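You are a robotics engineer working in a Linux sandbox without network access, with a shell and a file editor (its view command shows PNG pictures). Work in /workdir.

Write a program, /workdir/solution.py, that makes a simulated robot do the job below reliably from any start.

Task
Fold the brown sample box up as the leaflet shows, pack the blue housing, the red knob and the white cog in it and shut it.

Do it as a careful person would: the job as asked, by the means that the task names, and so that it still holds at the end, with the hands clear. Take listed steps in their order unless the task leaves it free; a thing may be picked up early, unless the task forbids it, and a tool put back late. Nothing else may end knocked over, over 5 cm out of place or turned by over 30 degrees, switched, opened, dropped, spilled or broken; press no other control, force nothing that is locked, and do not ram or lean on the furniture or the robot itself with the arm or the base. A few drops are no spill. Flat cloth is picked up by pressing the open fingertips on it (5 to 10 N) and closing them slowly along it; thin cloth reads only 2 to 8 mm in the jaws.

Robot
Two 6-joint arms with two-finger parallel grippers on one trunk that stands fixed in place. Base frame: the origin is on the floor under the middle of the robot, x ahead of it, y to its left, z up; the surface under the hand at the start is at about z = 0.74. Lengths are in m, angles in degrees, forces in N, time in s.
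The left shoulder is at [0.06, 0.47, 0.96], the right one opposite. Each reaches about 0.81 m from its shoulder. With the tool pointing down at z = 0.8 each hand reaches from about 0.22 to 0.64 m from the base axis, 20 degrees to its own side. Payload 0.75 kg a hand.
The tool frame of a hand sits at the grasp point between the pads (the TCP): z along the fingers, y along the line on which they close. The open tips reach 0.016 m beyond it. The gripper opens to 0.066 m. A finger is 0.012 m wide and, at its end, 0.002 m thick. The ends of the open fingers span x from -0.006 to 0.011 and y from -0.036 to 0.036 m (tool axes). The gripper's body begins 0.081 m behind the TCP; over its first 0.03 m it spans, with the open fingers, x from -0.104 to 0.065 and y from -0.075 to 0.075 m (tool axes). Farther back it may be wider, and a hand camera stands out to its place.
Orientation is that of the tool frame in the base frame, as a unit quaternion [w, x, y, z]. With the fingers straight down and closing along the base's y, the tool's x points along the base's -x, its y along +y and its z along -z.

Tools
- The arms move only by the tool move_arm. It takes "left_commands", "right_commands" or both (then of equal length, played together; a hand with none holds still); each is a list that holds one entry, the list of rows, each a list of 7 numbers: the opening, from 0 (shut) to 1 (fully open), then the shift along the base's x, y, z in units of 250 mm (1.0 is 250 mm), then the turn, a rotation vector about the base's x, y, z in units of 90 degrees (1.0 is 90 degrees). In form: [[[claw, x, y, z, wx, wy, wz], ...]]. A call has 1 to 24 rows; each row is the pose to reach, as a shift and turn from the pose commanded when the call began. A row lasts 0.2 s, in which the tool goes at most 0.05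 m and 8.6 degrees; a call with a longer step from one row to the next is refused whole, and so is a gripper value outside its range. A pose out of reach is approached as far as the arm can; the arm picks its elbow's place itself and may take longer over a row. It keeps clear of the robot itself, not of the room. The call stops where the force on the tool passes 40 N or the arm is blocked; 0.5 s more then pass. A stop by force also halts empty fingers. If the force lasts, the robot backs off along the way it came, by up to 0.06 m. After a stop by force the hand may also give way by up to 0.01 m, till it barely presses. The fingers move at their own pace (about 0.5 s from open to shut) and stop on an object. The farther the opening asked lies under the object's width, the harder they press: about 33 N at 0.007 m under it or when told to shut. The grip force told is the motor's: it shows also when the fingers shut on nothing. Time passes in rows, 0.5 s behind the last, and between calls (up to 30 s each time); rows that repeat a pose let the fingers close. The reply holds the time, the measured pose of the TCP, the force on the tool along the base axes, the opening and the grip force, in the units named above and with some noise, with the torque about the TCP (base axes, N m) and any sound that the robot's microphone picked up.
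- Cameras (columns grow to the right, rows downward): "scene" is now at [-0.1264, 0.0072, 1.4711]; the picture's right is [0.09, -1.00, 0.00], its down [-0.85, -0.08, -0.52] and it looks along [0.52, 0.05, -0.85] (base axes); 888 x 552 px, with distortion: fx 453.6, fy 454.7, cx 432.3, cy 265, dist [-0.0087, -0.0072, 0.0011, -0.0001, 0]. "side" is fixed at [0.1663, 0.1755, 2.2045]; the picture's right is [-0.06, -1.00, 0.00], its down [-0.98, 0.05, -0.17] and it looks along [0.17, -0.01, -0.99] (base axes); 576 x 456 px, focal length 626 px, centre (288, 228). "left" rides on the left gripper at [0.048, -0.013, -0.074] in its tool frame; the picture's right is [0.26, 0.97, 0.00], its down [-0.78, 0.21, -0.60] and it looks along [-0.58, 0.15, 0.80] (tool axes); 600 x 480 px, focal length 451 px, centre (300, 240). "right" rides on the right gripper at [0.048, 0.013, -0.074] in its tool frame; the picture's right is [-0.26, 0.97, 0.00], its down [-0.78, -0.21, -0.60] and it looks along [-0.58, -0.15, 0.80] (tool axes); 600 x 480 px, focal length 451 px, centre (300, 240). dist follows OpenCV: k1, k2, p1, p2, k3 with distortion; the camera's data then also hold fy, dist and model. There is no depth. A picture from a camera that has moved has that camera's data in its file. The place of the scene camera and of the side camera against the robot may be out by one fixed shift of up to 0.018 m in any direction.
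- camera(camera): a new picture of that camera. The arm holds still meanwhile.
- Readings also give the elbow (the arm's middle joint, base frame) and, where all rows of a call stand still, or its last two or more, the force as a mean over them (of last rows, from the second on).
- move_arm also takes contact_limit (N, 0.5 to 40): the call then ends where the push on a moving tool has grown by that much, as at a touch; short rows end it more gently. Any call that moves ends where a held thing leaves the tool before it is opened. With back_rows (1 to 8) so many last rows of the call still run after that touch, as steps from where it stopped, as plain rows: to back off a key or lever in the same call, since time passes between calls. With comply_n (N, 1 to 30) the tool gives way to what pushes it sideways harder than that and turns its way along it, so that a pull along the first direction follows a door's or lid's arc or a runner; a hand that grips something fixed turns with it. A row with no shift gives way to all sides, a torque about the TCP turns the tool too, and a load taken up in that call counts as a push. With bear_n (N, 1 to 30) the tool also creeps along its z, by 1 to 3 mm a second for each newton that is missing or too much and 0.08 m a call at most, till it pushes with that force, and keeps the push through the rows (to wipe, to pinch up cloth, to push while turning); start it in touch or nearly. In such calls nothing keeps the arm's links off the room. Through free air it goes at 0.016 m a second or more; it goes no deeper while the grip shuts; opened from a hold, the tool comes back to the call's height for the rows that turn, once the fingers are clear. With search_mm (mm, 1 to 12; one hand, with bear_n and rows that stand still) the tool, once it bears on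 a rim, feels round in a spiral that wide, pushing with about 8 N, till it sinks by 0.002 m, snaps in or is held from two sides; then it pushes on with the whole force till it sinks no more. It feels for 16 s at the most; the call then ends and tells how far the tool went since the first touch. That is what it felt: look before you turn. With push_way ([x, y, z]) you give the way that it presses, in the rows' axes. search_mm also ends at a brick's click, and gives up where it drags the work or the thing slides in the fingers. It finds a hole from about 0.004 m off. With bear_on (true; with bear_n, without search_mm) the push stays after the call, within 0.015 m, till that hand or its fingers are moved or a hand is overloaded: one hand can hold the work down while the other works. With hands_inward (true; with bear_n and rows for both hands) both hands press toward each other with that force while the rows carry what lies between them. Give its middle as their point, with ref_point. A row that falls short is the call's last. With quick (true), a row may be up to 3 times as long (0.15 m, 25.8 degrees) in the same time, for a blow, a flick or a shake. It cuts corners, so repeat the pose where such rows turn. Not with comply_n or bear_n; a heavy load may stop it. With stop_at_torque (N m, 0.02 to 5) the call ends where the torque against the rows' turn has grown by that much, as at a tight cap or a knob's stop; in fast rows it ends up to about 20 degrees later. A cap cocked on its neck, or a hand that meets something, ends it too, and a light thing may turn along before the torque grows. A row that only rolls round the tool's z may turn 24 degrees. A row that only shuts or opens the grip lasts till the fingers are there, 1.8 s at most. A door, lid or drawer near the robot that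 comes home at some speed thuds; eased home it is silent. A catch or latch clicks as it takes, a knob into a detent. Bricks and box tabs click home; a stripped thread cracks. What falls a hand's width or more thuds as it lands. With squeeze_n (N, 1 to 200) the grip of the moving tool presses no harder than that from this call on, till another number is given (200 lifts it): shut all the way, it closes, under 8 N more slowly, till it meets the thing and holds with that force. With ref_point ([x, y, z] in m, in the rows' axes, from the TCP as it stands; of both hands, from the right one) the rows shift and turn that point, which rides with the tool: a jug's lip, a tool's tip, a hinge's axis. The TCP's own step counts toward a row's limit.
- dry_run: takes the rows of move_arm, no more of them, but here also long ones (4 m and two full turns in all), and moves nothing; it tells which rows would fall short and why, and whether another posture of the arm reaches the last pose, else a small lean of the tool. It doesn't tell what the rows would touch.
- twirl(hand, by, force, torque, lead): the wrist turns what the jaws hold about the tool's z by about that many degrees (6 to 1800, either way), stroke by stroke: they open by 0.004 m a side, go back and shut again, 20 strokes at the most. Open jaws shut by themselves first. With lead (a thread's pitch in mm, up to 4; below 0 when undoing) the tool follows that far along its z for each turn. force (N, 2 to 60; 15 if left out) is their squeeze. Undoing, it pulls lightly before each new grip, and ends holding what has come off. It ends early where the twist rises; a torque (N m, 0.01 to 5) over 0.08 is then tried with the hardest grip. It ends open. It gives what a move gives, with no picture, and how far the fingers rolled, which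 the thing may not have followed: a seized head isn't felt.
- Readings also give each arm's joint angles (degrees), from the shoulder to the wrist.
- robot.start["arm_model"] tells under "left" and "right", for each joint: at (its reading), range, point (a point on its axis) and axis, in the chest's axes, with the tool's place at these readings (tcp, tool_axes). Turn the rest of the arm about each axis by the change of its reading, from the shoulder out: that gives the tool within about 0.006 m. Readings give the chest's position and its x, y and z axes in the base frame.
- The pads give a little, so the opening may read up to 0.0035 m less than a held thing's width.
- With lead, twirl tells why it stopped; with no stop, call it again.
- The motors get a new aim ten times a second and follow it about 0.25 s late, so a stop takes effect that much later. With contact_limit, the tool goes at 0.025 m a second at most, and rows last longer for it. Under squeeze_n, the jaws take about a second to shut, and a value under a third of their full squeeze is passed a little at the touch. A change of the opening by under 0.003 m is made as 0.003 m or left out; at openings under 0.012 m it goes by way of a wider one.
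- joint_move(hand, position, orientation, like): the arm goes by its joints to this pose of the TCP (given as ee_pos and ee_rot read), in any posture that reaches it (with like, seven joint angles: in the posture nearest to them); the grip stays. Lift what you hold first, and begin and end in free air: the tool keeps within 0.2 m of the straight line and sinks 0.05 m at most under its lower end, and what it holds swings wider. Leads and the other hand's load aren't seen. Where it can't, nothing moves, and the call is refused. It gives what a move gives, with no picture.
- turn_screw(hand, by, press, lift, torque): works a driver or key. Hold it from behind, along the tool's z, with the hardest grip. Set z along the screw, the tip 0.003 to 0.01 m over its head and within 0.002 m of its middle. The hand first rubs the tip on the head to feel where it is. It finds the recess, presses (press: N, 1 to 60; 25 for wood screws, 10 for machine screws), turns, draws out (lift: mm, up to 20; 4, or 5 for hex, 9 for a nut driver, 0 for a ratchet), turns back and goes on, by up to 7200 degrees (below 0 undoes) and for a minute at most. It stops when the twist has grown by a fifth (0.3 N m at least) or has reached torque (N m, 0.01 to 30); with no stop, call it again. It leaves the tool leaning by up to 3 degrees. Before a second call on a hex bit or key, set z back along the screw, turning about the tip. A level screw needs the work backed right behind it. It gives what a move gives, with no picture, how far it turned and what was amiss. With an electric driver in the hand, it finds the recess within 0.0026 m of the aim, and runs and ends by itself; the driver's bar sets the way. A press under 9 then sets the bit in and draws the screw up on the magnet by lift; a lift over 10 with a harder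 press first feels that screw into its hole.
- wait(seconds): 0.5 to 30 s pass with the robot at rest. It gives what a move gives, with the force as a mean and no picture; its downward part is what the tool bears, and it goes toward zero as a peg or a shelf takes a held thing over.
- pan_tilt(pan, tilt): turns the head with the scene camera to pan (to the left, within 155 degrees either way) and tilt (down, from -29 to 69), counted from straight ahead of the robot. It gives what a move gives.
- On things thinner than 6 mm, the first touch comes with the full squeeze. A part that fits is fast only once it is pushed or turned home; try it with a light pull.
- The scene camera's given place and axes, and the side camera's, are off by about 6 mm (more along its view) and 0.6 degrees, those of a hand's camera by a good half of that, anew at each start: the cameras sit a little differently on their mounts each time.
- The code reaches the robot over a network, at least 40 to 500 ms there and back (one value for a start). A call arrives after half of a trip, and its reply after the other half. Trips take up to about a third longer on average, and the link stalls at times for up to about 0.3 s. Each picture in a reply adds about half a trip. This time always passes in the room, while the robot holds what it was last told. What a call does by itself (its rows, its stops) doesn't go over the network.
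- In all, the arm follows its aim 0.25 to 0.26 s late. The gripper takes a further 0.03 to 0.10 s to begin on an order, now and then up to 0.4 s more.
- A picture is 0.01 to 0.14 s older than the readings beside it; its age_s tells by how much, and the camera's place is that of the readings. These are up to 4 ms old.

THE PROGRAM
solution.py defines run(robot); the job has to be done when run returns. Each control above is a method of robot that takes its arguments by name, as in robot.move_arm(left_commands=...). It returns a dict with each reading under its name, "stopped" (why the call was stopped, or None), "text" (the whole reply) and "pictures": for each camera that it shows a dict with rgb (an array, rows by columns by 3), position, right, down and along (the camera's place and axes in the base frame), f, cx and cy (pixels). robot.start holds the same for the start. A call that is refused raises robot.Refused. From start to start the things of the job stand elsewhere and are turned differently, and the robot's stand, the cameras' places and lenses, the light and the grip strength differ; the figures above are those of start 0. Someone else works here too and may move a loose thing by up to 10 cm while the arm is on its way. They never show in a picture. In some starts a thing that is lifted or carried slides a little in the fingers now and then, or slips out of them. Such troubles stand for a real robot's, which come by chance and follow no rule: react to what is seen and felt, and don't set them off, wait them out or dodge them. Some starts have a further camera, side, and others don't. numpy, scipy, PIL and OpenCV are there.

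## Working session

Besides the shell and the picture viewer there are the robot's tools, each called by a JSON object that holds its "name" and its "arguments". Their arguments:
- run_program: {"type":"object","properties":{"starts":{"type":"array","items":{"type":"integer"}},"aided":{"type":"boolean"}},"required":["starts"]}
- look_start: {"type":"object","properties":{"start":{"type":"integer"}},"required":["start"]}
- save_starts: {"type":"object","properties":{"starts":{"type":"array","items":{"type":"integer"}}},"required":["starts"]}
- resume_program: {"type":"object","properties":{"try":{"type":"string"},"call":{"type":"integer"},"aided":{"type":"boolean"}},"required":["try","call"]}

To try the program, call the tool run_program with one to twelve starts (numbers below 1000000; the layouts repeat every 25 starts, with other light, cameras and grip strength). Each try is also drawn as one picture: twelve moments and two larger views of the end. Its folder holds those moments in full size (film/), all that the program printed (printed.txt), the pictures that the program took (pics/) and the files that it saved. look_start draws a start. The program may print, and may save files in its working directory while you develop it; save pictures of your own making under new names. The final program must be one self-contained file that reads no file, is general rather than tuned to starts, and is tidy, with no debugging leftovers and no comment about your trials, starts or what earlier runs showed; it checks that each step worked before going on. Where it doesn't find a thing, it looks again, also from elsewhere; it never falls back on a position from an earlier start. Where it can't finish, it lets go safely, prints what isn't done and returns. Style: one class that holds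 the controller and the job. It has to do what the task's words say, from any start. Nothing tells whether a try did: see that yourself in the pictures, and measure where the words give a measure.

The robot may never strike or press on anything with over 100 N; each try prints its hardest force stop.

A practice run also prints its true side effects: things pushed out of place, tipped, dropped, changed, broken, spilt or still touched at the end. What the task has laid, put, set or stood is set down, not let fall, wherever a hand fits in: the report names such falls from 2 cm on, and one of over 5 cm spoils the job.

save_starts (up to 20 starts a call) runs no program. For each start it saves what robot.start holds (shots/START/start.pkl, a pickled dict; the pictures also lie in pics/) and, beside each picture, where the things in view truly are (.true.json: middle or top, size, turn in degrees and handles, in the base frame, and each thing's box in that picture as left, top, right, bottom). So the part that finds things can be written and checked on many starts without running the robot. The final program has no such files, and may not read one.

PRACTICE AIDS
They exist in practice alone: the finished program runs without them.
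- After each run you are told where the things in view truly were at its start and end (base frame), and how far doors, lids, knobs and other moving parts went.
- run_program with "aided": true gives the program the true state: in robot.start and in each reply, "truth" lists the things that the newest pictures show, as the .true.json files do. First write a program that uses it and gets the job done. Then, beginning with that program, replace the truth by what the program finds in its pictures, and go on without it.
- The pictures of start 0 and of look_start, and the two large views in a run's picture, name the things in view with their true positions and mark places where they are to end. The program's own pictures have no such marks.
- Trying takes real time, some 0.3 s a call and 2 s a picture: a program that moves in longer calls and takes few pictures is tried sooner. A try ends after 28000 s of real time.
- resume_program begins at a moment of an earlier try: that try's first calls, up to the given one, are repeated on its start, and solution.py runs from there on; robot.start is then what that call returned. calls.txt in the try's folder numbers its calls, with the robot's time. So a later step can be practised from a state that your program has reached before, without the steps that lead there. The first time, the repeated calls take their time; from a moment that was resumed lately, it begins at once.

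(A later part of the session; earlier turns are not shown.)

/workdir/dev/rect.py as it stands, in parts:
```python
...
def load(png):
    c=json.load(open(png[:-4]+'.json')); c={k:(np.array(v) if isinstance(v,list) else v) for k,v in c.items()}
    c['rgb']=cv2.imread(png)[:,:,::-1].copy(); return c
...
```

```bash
                point = edge + down * min(depth, (edge[2] - TABLE - 0.004) / -down[2])
                push = np.cross(axis, down) * -np.interp(slope - o.tilt, [60, 90], [6, 3])
            else:
                point, push = edge - way * depth, -normal * np.interp(slope, [90, 150], [3, 7])
            return tip_at(point + out * back, R, o.side * OPEN / 2), R, OPEN, push * force, x

        def keys(o):
            return [(p, R, w, x) for p, R, w, _, x in (pose(o, shape) for shape in shapes[::-3] + shapes[:1])]

        o = self.choose(keys, lambda o: abs(abs(o.lean) - 15) / 40 + spots.index(o.along) / 20 + tilts.index(o.tilt) / 5,
                        hand=hands, along=spots, side=(1, -1), lean=(0, 15, -15, 25, -25, 35, -35), tilt=tilts)
        hand = o.hand
        self.hold_down(OTHER[hand], *hold(o), self.balls(hand, keys(o)), [key[3] for key in keys(o)])
        self.approach(hand, *pose(o, shapes[0], 0.009)[:3])
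        self.go(hand, *pose(o, shapes[0], 0.009)[:3], step=0.02, hold=1)
        self.settle(hand)
        self.arms[hand].at = np.array([0, o.side * OPEN / 2, 0.01])
        self.move(hand, [pose(o, shapes[0], 0, 0)[:4], pose(o, shapes[0])[:4]], step=0.005, hold=1)
        self.move(hand, [pose(o, shape)[:4] for shape in shapes[1:]], hold=1)
        self.dwell(dwell)
        back = [shape for shape in shapes[::-1] if sum(shape.values()) > 0.45 * sum(shapes[-1].values())]
        self.move(hand, [pose(o, shape, 0, 0)[:4] for shape in back] + [pose(o, back[-1], 0.012, 0)[:4]])
        self.rise(hand, 0.06)
        self.park(hand)
        self.let_go(OTHER[hand])

    def dwell(self, seconds):
        """Keeps a fold pressed, so that its crease sets."""
        while seconds > 0:
            self.read(self.robot.wait(seconds=float(np.clip(seconds, 0.5, 30))))
            seconds -= 30

    def arc(self, name, goal):
        start = self.angle(name)
        return [{name: a} for a in np.linspace(start, goal, int(abs(goal - start) / 8) + 2)]

    def fold_side(self, name, goal=138, dwell=10):
        s = -1 if name.startswith('left') else 1

        def hold(o):
            return 'base', (-30, -10, 10, 30), (-60, -40, -20, 0, 20, 40, 60), (20 * s, o.along)

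        self.sweep(name, 53, (-30, 30, -50, 50, -65, 65), self.arc(name, goal), hold, dwell=dwell)

    def fold_ear(self, name, goal=145, dwell=3):
        u = -117 if name.startswith('left') else 117
        end = -1 if 'front' in name else 1
        shapes = [{name: a} for a in np.linspace(self.angle(name) - 18, goal, 16)]

        def pose(o, shape):
            x = bent(self.x, shape)
            c, way, normal, _ = crease(x, name, u)
            R = aim(self.x[2] / RAD - 90 * end + o.turn, o.lean, o.roll)
            return tip_at(c + way * 0.04 + normal * 0.005, R), R, 0, x

        def keys(o):
            return [pose(o, shape) for shape in shapes[::3]]

        o = self.choose(keys, lambda o: abs(o.turn) / 80 + abs(o.lean - 25) / 40 + abs(o.roll) / 300, hand=HANDS,
                        turn=(0, 20, -20, 40, -40), lean=(15, 25, 35), roll=(0, 45, -45, 90, -90))
        hand = o.hand
        self.hold_down(OTHER[hand], 'base', (-30, 0, 30), (-50, -25, 0, 25, 50), (0, 0), self.balls(hand, keys(o)),
                       [key[3] for key in keys(o)], 12)
        self.approach(hand, *pose(o, shapes[0])[:3], 0.05)
        self.go(hand, *pose(o, shapes[0])[:3], step=0.02, hold=1)
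        self.settle(hand)
        self.move(hand, [pose(o, shape)[:3] for shape in shapes[1:]], hold=1)
        self.dwell(dwell)
        self.move(hand, [pose(o, shape)[:3] for shape in shapes[::-1] if shape[name] > 45])
        self.rise(hand, 0.06)
        self.park(hand)
        self.let_go(OTHER[hand])

    def raise_front(self):
        start = [self.angle(name) for name in FRONT]
        shapes = [dict(zip(FRONT, [np.interp(t, [0, 0.25, 1], [a, max(a, mid), end])
                                   for a, mid, end in zip(start, (15, 18, 18), (88, 45, 45))]))
                  for t in np.linspace(0, 1, 17)]
        self.sweep('inner wall', 49.4, (0, 15, -15), shapes, lambda o: ('base', (-30, 0, 30), (-20, 10, 35, 55), (0, -20)),
                   tilts=(-45, -35, -25), dwell=3)

    def roll_front(self):
        """With one finger behind the front wall and one on the inner wall, rolls the wall over and clicks it home."""
        wall, top = self.angle('front wall'), self.angle('wall top', 'inner wall')
        stages = np.array([(wall - 8, top - 5, 38, 58), (max(wall, 70), max(top, 70), 38, 58), (88, 90, 38, 58),
                           (91, 115, 33, 58), (91, 140, 22, 58), (91, 165, 15, 58), (91, 176, 14, 58)])
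        stages = [a + (b - a) * t for a, b in zip(stages, stages[1:]) for t in (0, 1 / 3, 2 / 3)] + [stages[-1]]

        def pose(o, stage):
            wall, top, low, steepest = stage
            x = bent(self.x, dict(zip(FRONT, (wall, top / 2, top / 2))))
            c, way, normal, axis = crease(x, 'front wall', o.along)
            lower, out = c + way * low * MM + normal * CARD / 2, np.cross(UP, axis)
            c, way, normal, _ = crease(x, 'inner wall', o.along)
            upper = c + way * 0.039 + normal * CARD / 2
            tilt = min(np.arctan2((upper - lower)[2], (lower - upper) @ out) / RAD, steepest)
            R, width = across(out, axis, o.side, o.lean, -tilt), np.linalg.norm(upper - lower)
            return tip_at(upper, R, -o.side * width / 2), R, width, x

        def keys(o):
            return [pose(o, stage) for stage in stages[::3]]

        o = self.choose(keys, lambda o: abs(o.along) / 100 + abs(o.lean) / 30, hand=HANDS, along=(0, 15, -15),
                        side=(1, -1), lean=(0, 10, -10, 20, -20))
        hand = o.hand
        self.hold_down(OTHER[hand], 'base', (-30, 0, 30), (10, 35, 55), (0, 10), self.balls(hand, keys(o)),
                       [key[3] for key in keys(o)])
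        p, R, width, _ = pose(o, stages[0])
        self.approach(hand, p - R[:, 2] * 0.03, R, width, 0)
        self.go(hand, *pose(o, stages[0])[:3], step=0.02, hold=1)
        self.settle(hand)
        for i in range(1, len(stages), 3):
            self.move(hand, [pose(o, stage)[:3] for stage in stages[i:i + 3]], step=0.008, turn=5, hold=1, squeeze_n=20)
            self.note('roll')
        self.go(hand, opening=0, hold=5, squeeze_n=25)
        self.note('pinch')
        self.go(hand, opening=0.03, hold=3)
        self.note('open')
        self.rise(hand, 0.07)
        self.park(hand)
        self.let_go(OTHER[hand])

    def slide_box(self, name, goal):
        """Takes the box by an upright wall and slides it as far towards a pose as one grip allows."""
        change = np.r_[goal[:2] - self.x[:2], wrap(goal[2] - self.x[2])]

        def pose(o, share):
            x = self.x.copy()
            x[POSE] += change * share
            c, way, _, axis = crease(x, name, o.along)
            R = across(np.cross(UP, axis), axis, o.side, o.lean, self.angle(name) - 90)
            return tip_at(c + way * 0.026, R), R, 0.02, x

        def keys(o):
            return [pose(o, o.share * t) for t in (0, 0.5, 1)]

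        o = self.choose(keys, lambda o: abs(o.along) / 150 + abs(o.lean) / 60 + 4 * (1 - o.share), hand=HANDS,
                        along=(0, 40, -40), side=(1, -1), lean=(0, 15, -15, 30, -30, 40, -40), share=(1, 0.7, 0.4))
        hand = o.hand
        self.park(OTHER[hand])
        self.approach(hand, *pose(o, 0)[:2], 0.04, 0.05)
        self.go(hand, *pose(o, 0)[:2], step=0.02, hold=1)
        self.settle(hand)
        self.go(hand, opening=0, hold=5, squeeze_n=15)
        self.move(hand, [pose(o, share)[:2] for share in np.linspace(0, o.share, 9)[1:]], step=0.012, turn=3, hold=1)
        self.x[POSE] += change * o.share
        self.go(hand, opening=0.04, hold=2)
        self.rise(hand, 0.06)
        return hand
E
sed -i "s/^POSE, ANGLES, SHAPE/FRONT = ('front wall', 'wall top', 'inner wall')\nPOSE, ANGLES, SHAPE/" src/a_head.py
cat > src/dev.py <<'E'


import pickle, base64, time, traceback
np.set_printoptions(suppress=True,linewidth=200,precision=2)
SH={'left front ear':'lfe','right front ear':'rfe','left back ear':'lbe','right back ear':'rbe','left side':'ls','right side':'rs','front wall':'fw','wall top':'wt','inner wall':'iw','back wall':'bw','lid':'lid','left lid wing':'lw','right lid wing':'rw','lid flap':'fl'}
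class Tap:
    def __init__(s,r,job): s.r,s.job,s.start,s.Refused=r,job,r.start,r.Refused
    def __getattr__(s,n):
        def f(**kw):
            r=getattr(s.r,n)(**kw); s.job.tap(n,r); return r
        return f
class Dev(BoxPacker):
    def __init__(s,robot,state=None):
        s.T={}; s.calls=0; s.log=[]; s.shown={}; s.tap('start',robot.start); s.calls=0
        if state: s.__dict__.update(pickle.loads(base64.b64decode(state))); s.robot=Tap(robot,s); s.log=[]
        else: BoxPacker.__init__(s,Tap(robot,s))
    def tap(s,n,r):
        s.calls+=1
        for t in r.get('truth') or []: s.T[t['name']]=t
        for l in r.get('text','').split('\n'):
            if any(k in l for k in('click','thud','sound','crack')) and n!='start': print('   SOUND',l[:150])
        s.log.append({k:v for k,v in r.items() if k!='pictures'}|{'call':s.calls,'cams':{c:{k:v for k,v in p.items() if k!='rgb'} for c,p in r.get('pictures',{}).items()},'T':dict(s.T),
          'state':pickle.dumps({k:v for k,v in s.__dict__.items() if k in('x','spread','arms','items','leaflet')}) if n=='camera' else None})
    def true_x(s):
        x=np.zeros(17); b=s.T.get('brown sample box')
        if b: x[:3]=[*b['centre'][:2],b['yaw']*RAD]
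        for n,t in s.T.items():
            if 'now' in t: x[slot(n[17:])]=t['now']*RAD
        return x
    def truth(s,pose=True):
        x=s.true_x(); s.x[ANGLES]=x[ANGLES]
        if pose: s.x[POSE]=x[POSE]
    def survey(s):
        for h in HANDS: s.park(h)
        s.picture('scene'); s.truth()
    def note(s,tag=''):
        x=s.true_x(); b=s.T['brown sample box']; out=[]
        for n in NAMES[1:]:
            a=x[slot(n)]/RAD
            if abs(a-s.shown.get(n,0))>1.5: out.append(f'{SH[n]}={a:.0f}'); s.shown[n]=a
        hs=[f"{h[0]}:e{','.join(f'{v:.0f}' for v in (s.pose(h)[0]-a.p)*1e3+.01)} F{','.join(f'{v:.0f}' for v in a.force+.01)} w{a.width*1e3:.0f}" for h,a in s.arms.items() if not a.parked]
        print(f"[{s.calls}] {tag}",*hs,*out,f"@{x[0]*1e3:.0f},{x[1]*1e3:.0f},{x[2]/RAD:.0f}"+(f" t{b['tilt']}" if b['tilt'] else ''))
    def dwell(s,t):
        s.note('peak'); BoxPacker.dwell(s,t)
    def choose(s,*a,**k):
        t=time.time(); o=BoxPacker.choose(s,*a,**k)
        if VERBOSE or o.cost>2.5: print('   ',' '.join(f'{k[:4]}={v:.3g}' if not isinstance(v,str) else v for k,v in o.__dict__.items()),f'{time.time()-t:.0f}s')
        return o
    def mark(s,tag):
        s.note('== '+tag); pickle.dump({k:v for k,v in s.__dict__.items() if k not in('robot','log')},open(f'state_{tag}.pkl','wb'))
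def run(robot):
    j=Dev(robot,STATE)
    try: script(j)
    except Exception as e: print(traceback.format_exc()[-700:]); j.note('fail')
    pickle.dump(j.log,open('log.pkl','wb'))
E
cat > build.py <<'E'
import sys,base64,glob,pickle
"""build.py script.py [run tag]"""
src=''.join(open(f).read() for f in sorted(glob.glob('src/[a-f]_*.py')))
state=None
if len(sys.argv)>2:
    f=glob.glob(f'runs/{sys.argv[2]}*/state_{sys.argv[3]}.pkl')[0]; raw=open(f,'rb').read(); state=base64.b64encode(raw).decode()
    print(f,'call',pickle.loads(raw)['calls'])
open('solution.py','w').write(src+open('src/dev.py').read()+f'\nSTATE={state!r}\nVERBOSE=True\n'+open(sys.argv[1]).read())
E
cat > dev/s1.py <<'E'
def lift(j,name,L,spots,names=None,need=15):
    for _ in range(5):
        j.lift_flap(name,L,spots); j.note('lift'); j.survey()
        if j.angle(*(names or [name]))>need: return
    raise RuntimeError('no lift')
def script(j):
    j.truth(); j.robot.pan_tilt(pan=0,tilt=55); j.survey()
    for h in HANDS: j.calibrate(h); j.park(h)
    for n in('left side','right side'):
        lift(j,n,53,(-40,40,-60,60)); j.fold_side(n); j.survey(); j.mark(SH[n])
        if n=='left side': j.slide_box(n,np.array([.39,-.08,0])); j.survey(); j.note('slid')
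    for n in('left front ear','right front ear','left back ear','right back ear'):
        j.fold_ear(n); j.survey(); j.mark(SH[n])
    lift(j,'inner wall',49.4,(0,15,-15),FRONT); j.mark('iw')
    j.raise_front(); j.survey(); j.mark('raised')
    j.roll_front(); j.survey(); j.mark('rolled')
E
python3 build.py dev/s1.py
cat > dev/fake.py <<'E'
"""kinematic stand-in for the robot: checks that the code runs and shows what the planner picks"""
import sys,pickle,numpy as np,os
from scipy.spatial.transform import Rotation as Ro
exec(open('solution.py').read()); os.chdir('/tmp')
class Fake:
    class Refused(Exception): pass
    def __init__(s,n):
        s.start=pickle.load(open(f'/workdir/shots/{n}/start.pkl','rb')); s.s=dict(s.start); s.s.pop('pictures'); s.rows=0
        import json; T=json.load(open(f'/workdir/shots/{n}/pics/000_scene.true.json')); s.start['truth']=T if isinstance(T,list) else T['things']
    def move_arm(s,**k):
        for h in HANDS:
            if h+'_commands' in k:
                rows=np.array(k[h+'_commands'][0]); s.rows+=len(rows); d=np.diff(np.vstack([np.zeros(7),rows]),axis=0)
                assert np.linalg.norm(d[:,1:4],axis=1).max()<=.2001 and len(rows)<=24
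                r=rows[-1]; s.s[h+'_ee_pos']=list(s.s[h+'_ee_pos']+r[1:4]*.25); q=s.s[h+'_ee_rot']
                q=(Ro.from_rotvec(r[4:]*np.pi/2)*Ro.from_quat([*q[1:],q[0]])).as_quat(); s.s[h+'_ee_rot']=[q[3],*q[:3]]; s.s[h+'_gripper_width']=r[0]*.066
        return dict(s.s,text='')
    def joint_move(s,hand,position,orientation,like): s.s[hand+'_ee_pos']=position; s.s[hand+'_ee_rot']=orientation; return dict(s.s,text='')
    def wait(s,**k): return dict(s.s,text='')
    pan_tilt=wait
    def camera(s,camera): return {'pictures':{camera:s.start['pictures'][camera]}}
STICTION*=0; DRAG*=0; SAG*=0; STIFFNESS=STIFFNESS*1e6
Dev.look=lambda *a,**k:0; Dev.note=lambda s,t='':t.startswith('==') and print(t,s.robot.r.rows*.2); fit_mount=lambda *a:None
first=[1]
def truth(s,pose=True):
    if first: first.pop(); s.x[:17]=s.true_x()
Dev.truth=truth
def after(name,f):
    g=getattr(Dev,name,None)
    def w(s,*a,**k):
        print(name,*[x for x in a if isinstance(x,str)]); r=g(s,*a,**k); s.x=bent(s.x,f(*a)); return r
    if g: setattr(Dev,name,w)
after('lift_flap',lambda n,*a:{n:20}); after('fold_side',lambda n,*a:{n:80}); after('fold_ear',lambda n,*a:{n:80}); after('slide_box',lambda *a:{})
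after('raise_front',lambda:dict(zip(FRONT,(45,20,20)))); after('roll_front',lambda:dict(zip(FRONT,(90,90,90))))
after('fold_wing',lambda n,*a:{n:95}); after('fold_flap',lambda *a:{'lid flap':100}); after('raise_lid',lambda *a:{'back wall':28}); after('shut_lid',lambda *a:{'back wall':90,'lid':90})
run(Fake(int(sys.argv[1])))
E
time python3 dev/fake.py 4
```

```text
    left v=120 lean=0 cost=0.251 0s
    right v=-60 lean=0 cost=0.534 0s
lift_flap left side
    right alon=-60 side=1 lean=8 cost=0.858 0s
fold_side left side
    right alon=-30 side=1 lean=15 tilt=0 cost=0.29 0s
    left u=-30 v=40 turn=-60 lean=45 roll=-45 cost=1.69 4s
== ls 54.0
slide_box left side
    right alon=0 side=1 lean=0 shar=1 cost=0.067 0s
lift_flap right side
    right alon=-60 side=-1 lean=0 cost=0.709 0s
fold_side right side
    right alon=-30 side=1 lean=-15 tilt=0 cost=0.285 0s
    left u=-10 v=40 turn=0 lean=25 roll=-45 cost=1.2 2s
== rs 103.4
fold_ear left front ear
    right turn=20 lean=25 roll=0 cost=1 0s
    left u=0 v=25 turn=0 lean=25 roll=-90 cost=0.638 0s
== lfe 126.60000000000001
fold_ear right front ear
    right turn=0 lean=25 roll=0 cost=0.835 0s
    left u=0 v=25 turn=0 lean=25 roll=45 cost=0.489 0s
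== rfe 148.20000000000002
fold_ear left back ear
    left turn=-20 lean=25 roll=0 cost=0.969 0s
    right u=0 v=0 turn=40 lean=35 roll=90 cost=0.577 0s
== lbe 171.4
fold_ear right back ear
    left turn=40 lean=25 roll=0 cost=1.12 0s
    right u=0 v=0 turn=40 lean=45 roll=90 cost=0.692 0s
== rbe 191.8
lift_flap inner wall
    right alon=0 side=-1 lean=0 cost=0.0647 0s
== iw 204.8
raise_front
    right alon=0 side=-1 lean=15 tilt=-45 cost=0.0396 0s
    left u=-30 v=10 turn=0 lean=25 roll=-45 cost=0.868 0s
== raised 227.20000000000002
roll_front
    right alon=0 side=-1 lean=0 cost=2.49 0s
    left u=0 v=55 turn=-20 lean=25 roll=-45 cost=0.787 0s
== rolled 252.0
real	0m10.993s
user	0m10.993s
sys	0m0.070s
```

{"name": "run_program", "arguments": {"starts": [4], "aided": true}}

```text
start 4: the program ran to its end; ended at 284 s after 150 calls; force stops 0; side effects: sample gear on the floor; picture: runs/026_start4/film.png
truly, at the start (base frame, m): brown sample box middle [0.435, -0.02, 0.741], turned -2.0 degrees; blue housing middle [0.62, 0.39, 0.75], turned 100.0 degrees; brown sample box inside top [0.435, -0.019, 0.743], turned -2.0 degrees; red knob middle [0.516, -0.27, 0.75], turned -91.0 degrees; white cog middle [0.295, -0.218, 0.75], turned -129.0 degrees; brown sample box left back ear middle [0.321, 0.091, 0.741], turned to 0.0 degrees (shut 90.0, open 0.0); brown sample box left lid wing middle [0.335, 0.198, 0.741], turned to 0.0 degrees (shut 90.0, open 0.0); brown sample box back wall middle [0.438, 0.088, 0.741], turned to -0.0 degrees (shut 90.0, open 0.0); brown sample box left side middle [0.317, -0.016, 0.741], turned to 0.0 degrees (shut 90.0, open 0.0); brown sample box lid middle [0.442, 0.191, 0.741], turned to 0.0 degrees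 (shut 90.0, open 0.0); brown sample box left front ear middle [0.313, -0.124, 0.741], turned to -0.0 degrees (shut 90.0, open 0.0); brown sample box front wall middle [0.431, -0.129, 0.741], turned to -0.0 degrees (shut 90.0, open 0.0); brown sample box wall top middle [0.43, -0.158, 0.741], turned to -0.0 degrees (shut 90.0, open 0.0); brown sample box inner wall middle [0.429, -0.188, 0.741], turned to -0.0 degrees (shut 90.0, open 0.0); brown sample box lid flap middle [0.446, 0.289, 0.741], turned to 0.0 degrees (shut 90.0, open 0.0); brown sample box right back ear middle [0.556, 0.083, 0.741], turned to 0.0 degrees (shut 90.0, open 0.0)
truly, at the end (base frame, m): brown sample box middle [0.351, -0.075, 0.741], turned -8.0 degrees; blue housing middle [0.62, 0.39, 0.75], turned 100.0 degrees; brown sample box inside top [0.351, -0.073, 0.743], turned -8.0 degrees; red knob middle [0.516, -0.27, 0.75], turned -91.0 degrees; white cog middle [0.858, -0.241, 0.013], turned -10.0 degrees; brown sample box inner wall middle [0.328, -0.241, 0.742], turned to 0.0 degrees (shut 90.0, open 0.0); brown sample box wall top middle [0.332, -0.212, 0.742], turned to -0.0 degrees (shut 90.0, open 0.0); brown sample box lid flap middle [0.393, 0.232, 0.741], turned to 0.0 degrees (shut 90.0, open 0.0); brown sample box front wall middle [0.336, -0.182, 0.742], turned to 0.0 degrees (shut 90.0, open 0.0); brown sample box left front ear middle [0.24, -0.169, 0.767], turned to 1.2 degrees (shut 90.0, open 0.0); brown sample box right front ear middle [0.453, -0.198, 0.742], turned to 0.1 degrees (shut 90.0, open 0.0); brown sample box left lid wing middle [0.273, 0.152, 0.742], turned to 0.0 degrees (shut 90.0, open 0.0); brown sample box lid middle [0.379, 0.134, 0.742], turned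 to -0.0 degrees (shut 90.0, open 0.0); spacer tube middle [0.325, -0.757, 0.828], turned -90.0 degrees; brown sample box left side middle [0.254, -0.062, 0.767], turned to 76.1 degrees (shut 90.0, open 0.0); trimmed frame middle [0.517, -0.726, 0.815], turned 179.0 degrees
truly, parts that move: brown sample box left back ear turns from 90 (shut) to 0 (open) degrees: 0 at the start, 0 to 0 on the way, -0 at the end; brown sample box left lid wing turns from 90 (shut) to 0 (open) degrees: 0 at the start, 0 to 0 on the way, 0 at the end; brown sample box back wall turns from 90 (shut) to 0 (open) degrees: -0 at the start, -0.5 to 0.1 on the way, 0 at the end; brown sample box left side turns from 90 (shut) to 0 (open) degrees: 0 at the start, 0 to 130.8 on the way, 76.1 at the end; brown sample box lid turns from 90 (shut) to 0 (open) degrees: 0 at the start, 0 to 0.1 on the way, -0 at the end; brown sample box left front ear turns from 90 (shut) to 0 (open) degrees: -0 at the start, -0 to 2.7 on the way, 1.2 at the end; brown sample box front wall turns from 90 (shut) to 0 (open) degrees: -0 at the start, -0 to 0.1 on the way, 0 at the end; brown sample box wall top turns from 90 (shut) to 0 (open) degrees: -0 at the start, -0 to -0 on the way, -0 at the end
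    left v=120 lean=0 cost=0.251 0s
    right v=-60 lean=0 cost=0.509 0s
    right alon=-60 side=1 lean=8 cost=0.844 0s
[25] lift r:e2,-1,4 F8,8,-6 w66 ls=7 @435,-20,-2
    right alon=-60 side=1 lean=8 cost=0.858 0s
[39] lift r:e-1,1,1 F0,2,-6 w66 ls=21 @440,-19,-2
    right alon=-30 side=1 lean=15 tilt=0 cost=0.284 0s
    left u=-30 v=40 turn=-60 lean=45 roll=-45 cost=1.69 4s
[57] peak l:e1,-1,-0 F-6,5,18 w0 r:e-4,3,0 F-10,-7,5 w66 ls=129 @440,-19,-2
[64] == ls ls=77 @440,-19,-2
    right alon=0 side=1 lean=0 shar=1 cost=0.064 0s
[75] slid lfe=2 @395,-78,1
    right alon=-60 side=-1 lean=0 cost=1.2 0s
[88] lift r:e1,1,1 F2,2,-7 w66 @385,-78,-1
    right alon=-60 side=-1 lean=0 cost=0.47 0s
[103] lift r:e1,0,0 F1,-0,-7 w66 @377,-78,-3
    right alon=-60 side=-1 lean=0 cost=0.181 0s
[118] lift r:e1,-2,1 F1,0,-7 w66 @367,-77,-5
    right alon=-60 side=-1 lean=0 cost=0.119 0s
   SOUND heard: thud
[133] lift r:e2,2,-1 F2,-0,-7 w66 @360,-77,-6
    right alon=-40 side=-1 lean=0 cost=0.0596 0s
[148] lift r:e-0,1,1 F0,-0,-7 w66 @351,-75,-8
Traceback (most recent call last):
  File "solution.py", line 904, in run
    try: script(j)
         ~~~~~~^^^
  File "solution.py", line 919, in script
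    lift(j,n,53,(-40,40,-60,60)); j.fold_side(n); j.survey(); j.mark(SH[n])
    ~~~~^^^^^^^^^^^^^^^^^^^^^^^^
  File "solution.py", line 914, in lift
    raise RuntimeError('no lift')
RuntimeError: no lift

[150] fail @351,-75,-8
```

```bash
cd /workdir; cat > last.sh <<'E'
#!/bin/bash
# prints what the newest run printed, without the planner's lines
d=$(ls -d /workdir/runs/* | tail -1); grep -v "^    .*cost=[01]" $d/printed.txt | tail -${1:-70} | cut -c1-220
E
chmod +x last.sh; ./last.sh
```

```text
[25] lift r:e2,-1,4 F8,8,-6 w66 ls=7 @435,-20,-2
[39] lift r:e-1,1,1 F0,2,-6 w66 ls=21 @440,-19,-2
[57] peak l:e1,-1,-0 F-6,5,18 w0 r:e-4,3,0 F-10,-7,5 w66 ls=129 @440,-19,-2
[64] == ls ls=77 @440,-19,-2
[75] slid lfe=2 @395,-78,1
[88] lift r:e1,1,1 F2,2,-7 w66 @385,-78,-1
[103] lift r:e1,0,0 F1,-0,-7 w66 @377,-78,-3
[118] lift r:e1,-2,1 F1,0,-7 w66 @367,-77,-5
   SOUND heard: thud
[133] lift r:e2,2,-1 F2,-0,-7 w66 @360,-77,-6
[148] lift r:e-0,1,1 F0,-0,-7 w66 @351,-75,-8
Traceback (most recent call last):
  File "solution.py", line 904, in run
    try: script(j)
         ~~~~~~^^^
  File "solution.py", line 919, in script
    lift(j,n,53,(-40,40,-60,60)); j.fold_side(n); j.survey(); j.mark(SH[n])
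    ~~~~^^^^^^^^^^^^^^^^^^^^^^^^
  File "solution.py", line 914, in lift
    raise RuntimeError('no lift')
RuntimeError: no lift

[150] fail @351,-75,-8
```

```bash
cd /workdir; cat > dev/lg.py <<'E'
import sys,pickle,glob,numpy as np
from scipy.spatial.transform import Rotation as Ro
d=glob.glob(f'/workdir/runs/{sys.argv[1]}*')[0]; L=pickle.load(open(d+'/log.pkl','rb')); a,b=int(sys.argv[2]),int(sys.argv[3]); h=sys.argv[4]
SH={'left front ear':'lfe','right front ear':'rfe','left back ear':'lbe','right back ear':'rbe','left side':'ls','right side':'rs','front wall':'fw','wall top':'wt','inner wall':'iw','back wall':'bw','lid':'lid','left lid wing':'lw','right lid wing':'rw','lid flap':'fl'}
last={}
for l in L:
    if not a<=l['call']<=b: continue
    T=l['T']; ang={SH[n[17:]]:t['now'] for n,t in T.items() if 'now' in t}; ch=' '.join(f'{k}={v:.1f}' for k,v in ang.items() if abs(v-last.get(k,0))>.6); last.update({k:v for k,v in ang.items() if abs(v-last.get(k,0))>.6}); B=T['brown sample box']
    s=f"{l['call']} "
    if h+'_ee_pos' in l: s+=f"{np.round(np.array(l[h+'_ee_pos'])*1e3,1).tolist()} F{np.round(l[h+'_force']).astype(int).tolist()} w{l[h+'_gripper_width']*1e3:.1f} g{l[h+'_finger_force']:.0f}"
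    else: s+=' '.join(l['cams'])
    print(s,ch,f"@{B['centre'][0]*1e3:.0f},{B['centre'][1]*1e3:.0f},{B['yaw']:.0f}",B['tilt'] or '')
E
python3 dev/lg.py 026 76 88 right; python3 dev/lg.py 026 28 39 right; ls runs/026*/pics | grep png | tr '\n' ' '
```

```text
76 [510.8, -126.6, 804.1] F[-14, -10, 0] w64.1 g0 ls=76.3 lfe=2.2 @395,-78,1 
77 [513.3, -128.4, 803.3] F[-8, -7, 3] w64.1 g0  @395,-78,1 
78 [512.6, -129.2, 802.6] F[16, 13, -5] w64.1 g0  @395,-78,1 
79 right  @395,-78,1 
80 [510.5, -132.4, 766.4] F[2, 1, 4] w64.1 g0  @395,-78,1 
81 [511.1, -130.4, 766.8] F[-14, -11, 2] w64.1 g0  @395,-78,1 
82 [508.8, -130.1, 763.4] F[4, 2, 2] w64.1 g0  @395,-78,1 
83 [509.6, -130.3, 758.5] F[-4, -4, 16] w64.3 g0  @395,-78,1 
84 [511.4, -130.2, 759.3] F[-15, -11, 17] w65.0 g0  @395,-78,1 
85 [509.3, -130.0, 757.2] F[11, 8, 7] w65.3 g0  @395,-78,1 
86 [511.0, -130.2, 757.7] F[7, 4, 6] w50.2 g9  @392,-78,0 
87 [485.5, -127.5, 770.3] F[6, 7, 3] w40.7 g0 lfe=1.6 @388,-78,-1 
88 [485.2, -127.3, 831.3] F[2, 2, -7] w66.1 g0  @385,-78,-1 
28 [321.0, -63.6, 804.3] F[-6, -9, 3] w66.1 g0 ls=7.3 @435,-20,-2 
29 [318.9, -65.9, 804.0] F[7, 11, -5] w66.1 g0  @435,-20,-2 
30 [319.1, -66.0, 803.5] F[-6, -7, 2] w66.1 g0  @435,-20,-2 
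31 right  @435,-20,-2 
32 [317.1, -68.0, 767.7] F[0, 1, 3] w66.1 g0  @435,-20,-2 
33 [317.2, -64.2, 770.0] F[-5, -9, 2] w66.1 g0  @435,-20,-2 
34 [318.0, -63.4, 761.0] F[0, 0, 8] w66.1 g0  @435,-20,-2 
35 [314.6, -64.5, 762.0] F[5, 8, 1] w65.9 g0  @435,-20,-2 
36 [314.5, -65.7, 759.8] F[-5, -9, 17] w65.9 g0  @435,-20,-2 
37 [317.2, -65.9, 759.8] F[-1, -3, 18] w60.7 g8  @435,-20,-2 
38 [331.7, -68.8, 769.9] F[-10, -10, 14] w49.7 g4 ls=47.5 @436,-20,-2 
39 [336.5, -66.0, 834.9] F[0, 2, -6] w65.9 g0 ls=21.2 @440,-19,-2 
000_left.png 000_right.png 000_scene.png 000_side.png 007_scene.png 009_left.png 013_right.png 020_right.png 034_scene.png 039_right.png 052_scene.png 057_left.png 066_right.png 082_scene.png 086_right.png 095_scene.png 099_right.png 112_scene.png 116_right.png 129_scene.png 133_right.png 146_scene.png 149_right.png 162_scene.png 165_right.png 178_scene.png 
```

```bash
cd /workdir; python3 - <<'E'
import json,cv2,glob,numpy as np
C=[]
for f in glob.glob('shots/*/pics/000_[lr]*.true.json'):
    T=json.load(open(f)); T=T if isinstance(T,list) else T['things']
    for t in T:
        if t['name'] in('red knob','white cog','blue housing'):
            b=t['box']
            if b[0]>3 and b[1]>3 and b[2]<596 and b[3]<476: C.append((t['name'],b[2]-b[0],f,b))
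out=[]
for n in('red knob','white cog','blue housing'):
    L=sorted([c for c in C if c[0]==n],key=lambda c:-c[1])[:5]; row=[]
    for _,w,f,b in L:
        im=cv2.imread(f.replace('.true.json','.png')); cx,cy=(b[0]+b[2])//2,(b[1]+b[3])//2; r=int(w*.7)
        row.append(cv2.resize(cv2.getRectSubPix(im,(2*r,2*r),(cx,cy)),(240,240),interpolation=cv2.INTER_CUBIC))
    row+=[np.zeros((240,240,3),np.uint8)]*(5-len(row)); out.append(np.hstack(row))
cv2.imwrite('/tmp/a.png',np.vstack(out))
for s in range(13):
    T=json.load(open(f'shots/{s}/pics/000_scene.true.json')); T=T if isinstance(T,list) else T['things']
    print(s,[(t['name'][:3],t['size']) for t in T if t['name'] in('red knob','white cog','blue housing','brown sample box')]) if s in(0,5,9,12) else 0
E
```

```text
Traceback (most recent call last):
  File "<stdin>", line 7, in <module>
KeyError: 'box'
```

View /tmp/a.png

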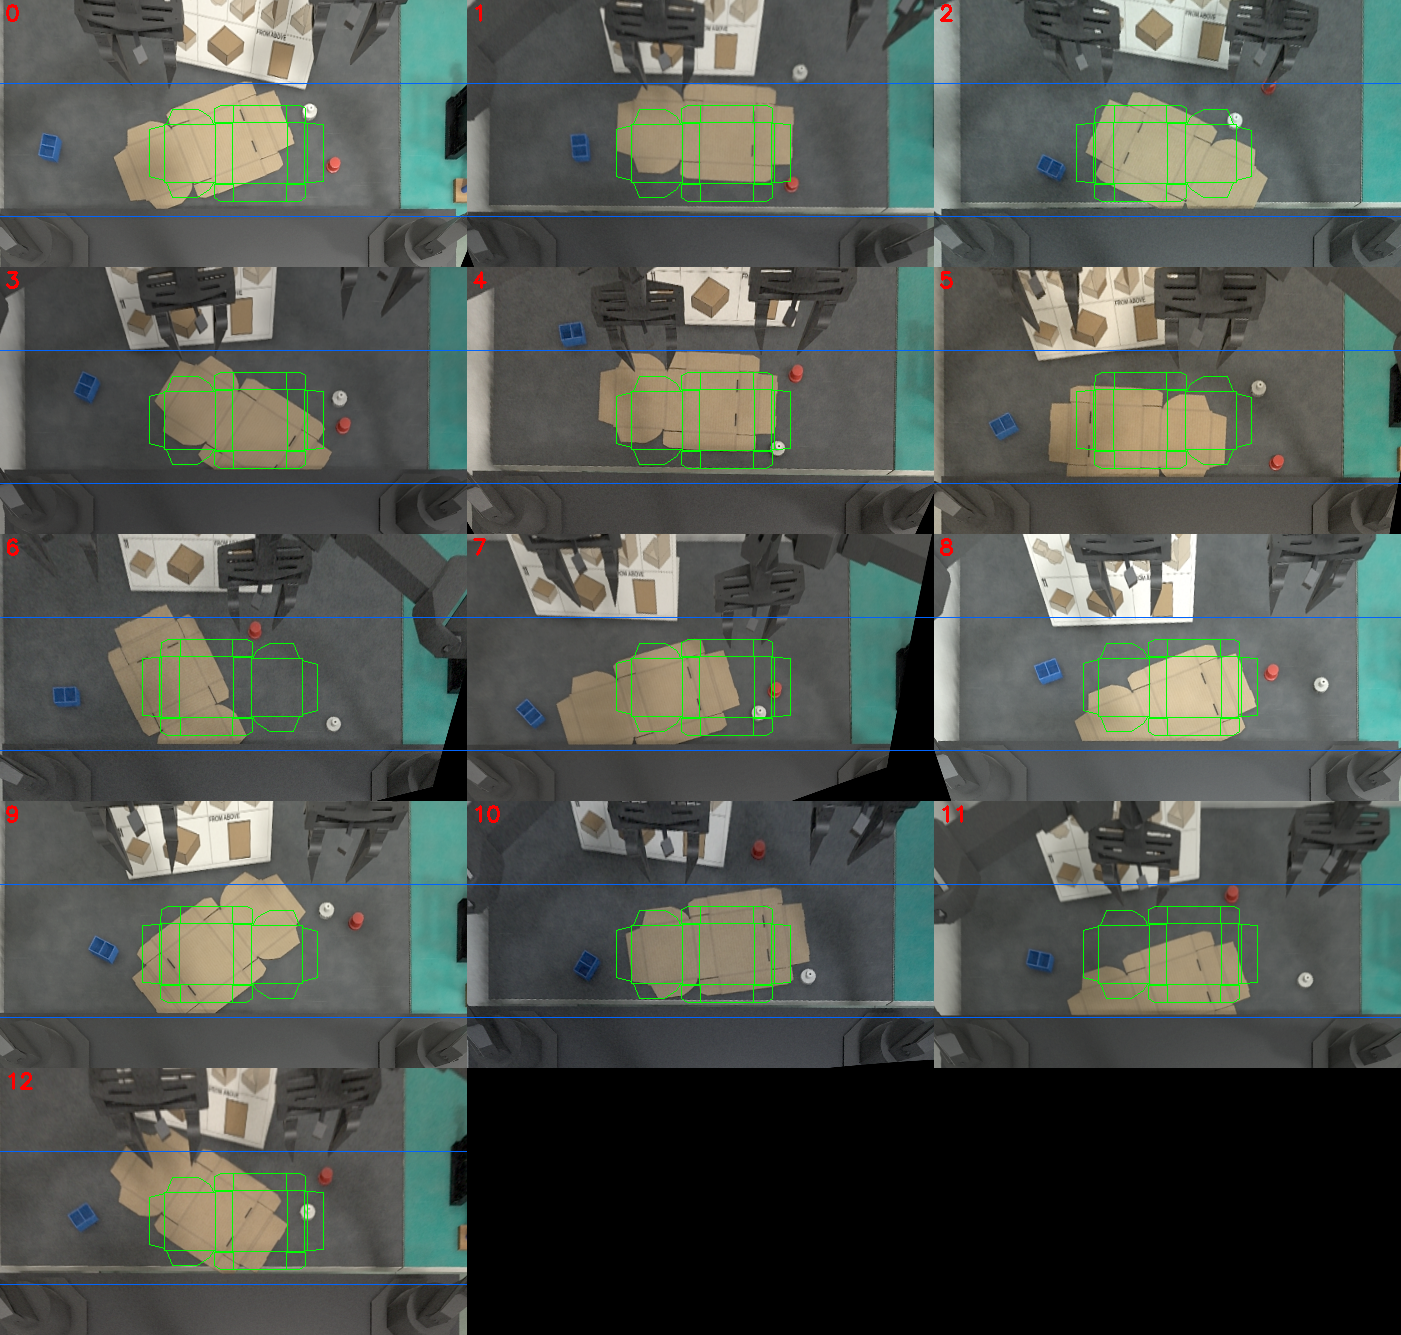

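```bash
cd /workdir; python3 - <<'E'
import json,cv2,glob,numpy as np
C=[]
for f in glob.glob('shots/*/pics/000_[lr]*.true.json'):
    T=json.load(open(f)); T=T if isinstance(T,list) else T['things']
    for t in T:
        if t['name'] in('red knob','white cog','blue housing') and 'box' in t:
            b=t['box']
            if b[0]>3 and b[1]>3 and b[2]<596 and b[3]<476: C.append((t['name'],b[2]-b[0],f,b))
out=[]
for n in('red knob','white cog','blue housing'):
    L=sorted([c for c in C if c[0]==n],key=lambda c:-c[1])[:4]; row=[]
    for _,w,f,b in L:
        im=cv2.imread(f.replace('.true.json','.png')); cx,cy=(b[0]+b[2])//2,(b[1]+b[3])//2; r=int(w*.7)
        row.append(cv2.resize(cv2.getRectSubPix(im,(2*r,2*r),(cx,cy)),(200,200),interpolation=cv2.INTER_CUBIC))
    row+=[np.zeros((200,200,3),np.uint8)]*(4-len(row)); out.append(np.hstack(row))
cv2.imwrite('/tmp/b.png',np.vstack(out))
for s in (0,5,9,12):
    T=json.load(open(f'shots/{s}/pics/000_scene.true.json')); T=T if isinstance(T,list) else T['things']
    print(s,[(t['name'][:3],t['size']) for t in T if t['name'] in('red knob','white cog','blue housing','brown sample box')])
E
```

```text
0 [('bro', [0.183, 0.163, 0.003]), ('blu', [0.066, 0.044, 0.02]), ('red', [0.04, 0.04, 0.02]), ('whi', [0.041, 0.041, 0.02])]
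5 [('bro', [0.183, 0.163, 0.003]), ('blu', [0.066, 0.044, 0.02]), ('red', [0.04, 0.04, 0.02]), ('whi', [0.041, 0.041, 0.02])]
9 [('bro', [0.183, 0.163, 0.003]), ('blu', [0.066, 0.044, 0.02]), ('red', [0.04, 0.04, 0.02]), ('whi', [0.041, 0.041, 0.02])]
12 [('bro', [0.183, 0.163, 0.003]), ('blu', [0.066, 0.044, 0.02]), ('red', [0.04, 0.04, 0.02]), ('whi', [0.041, 0.041, 0.02])]
```

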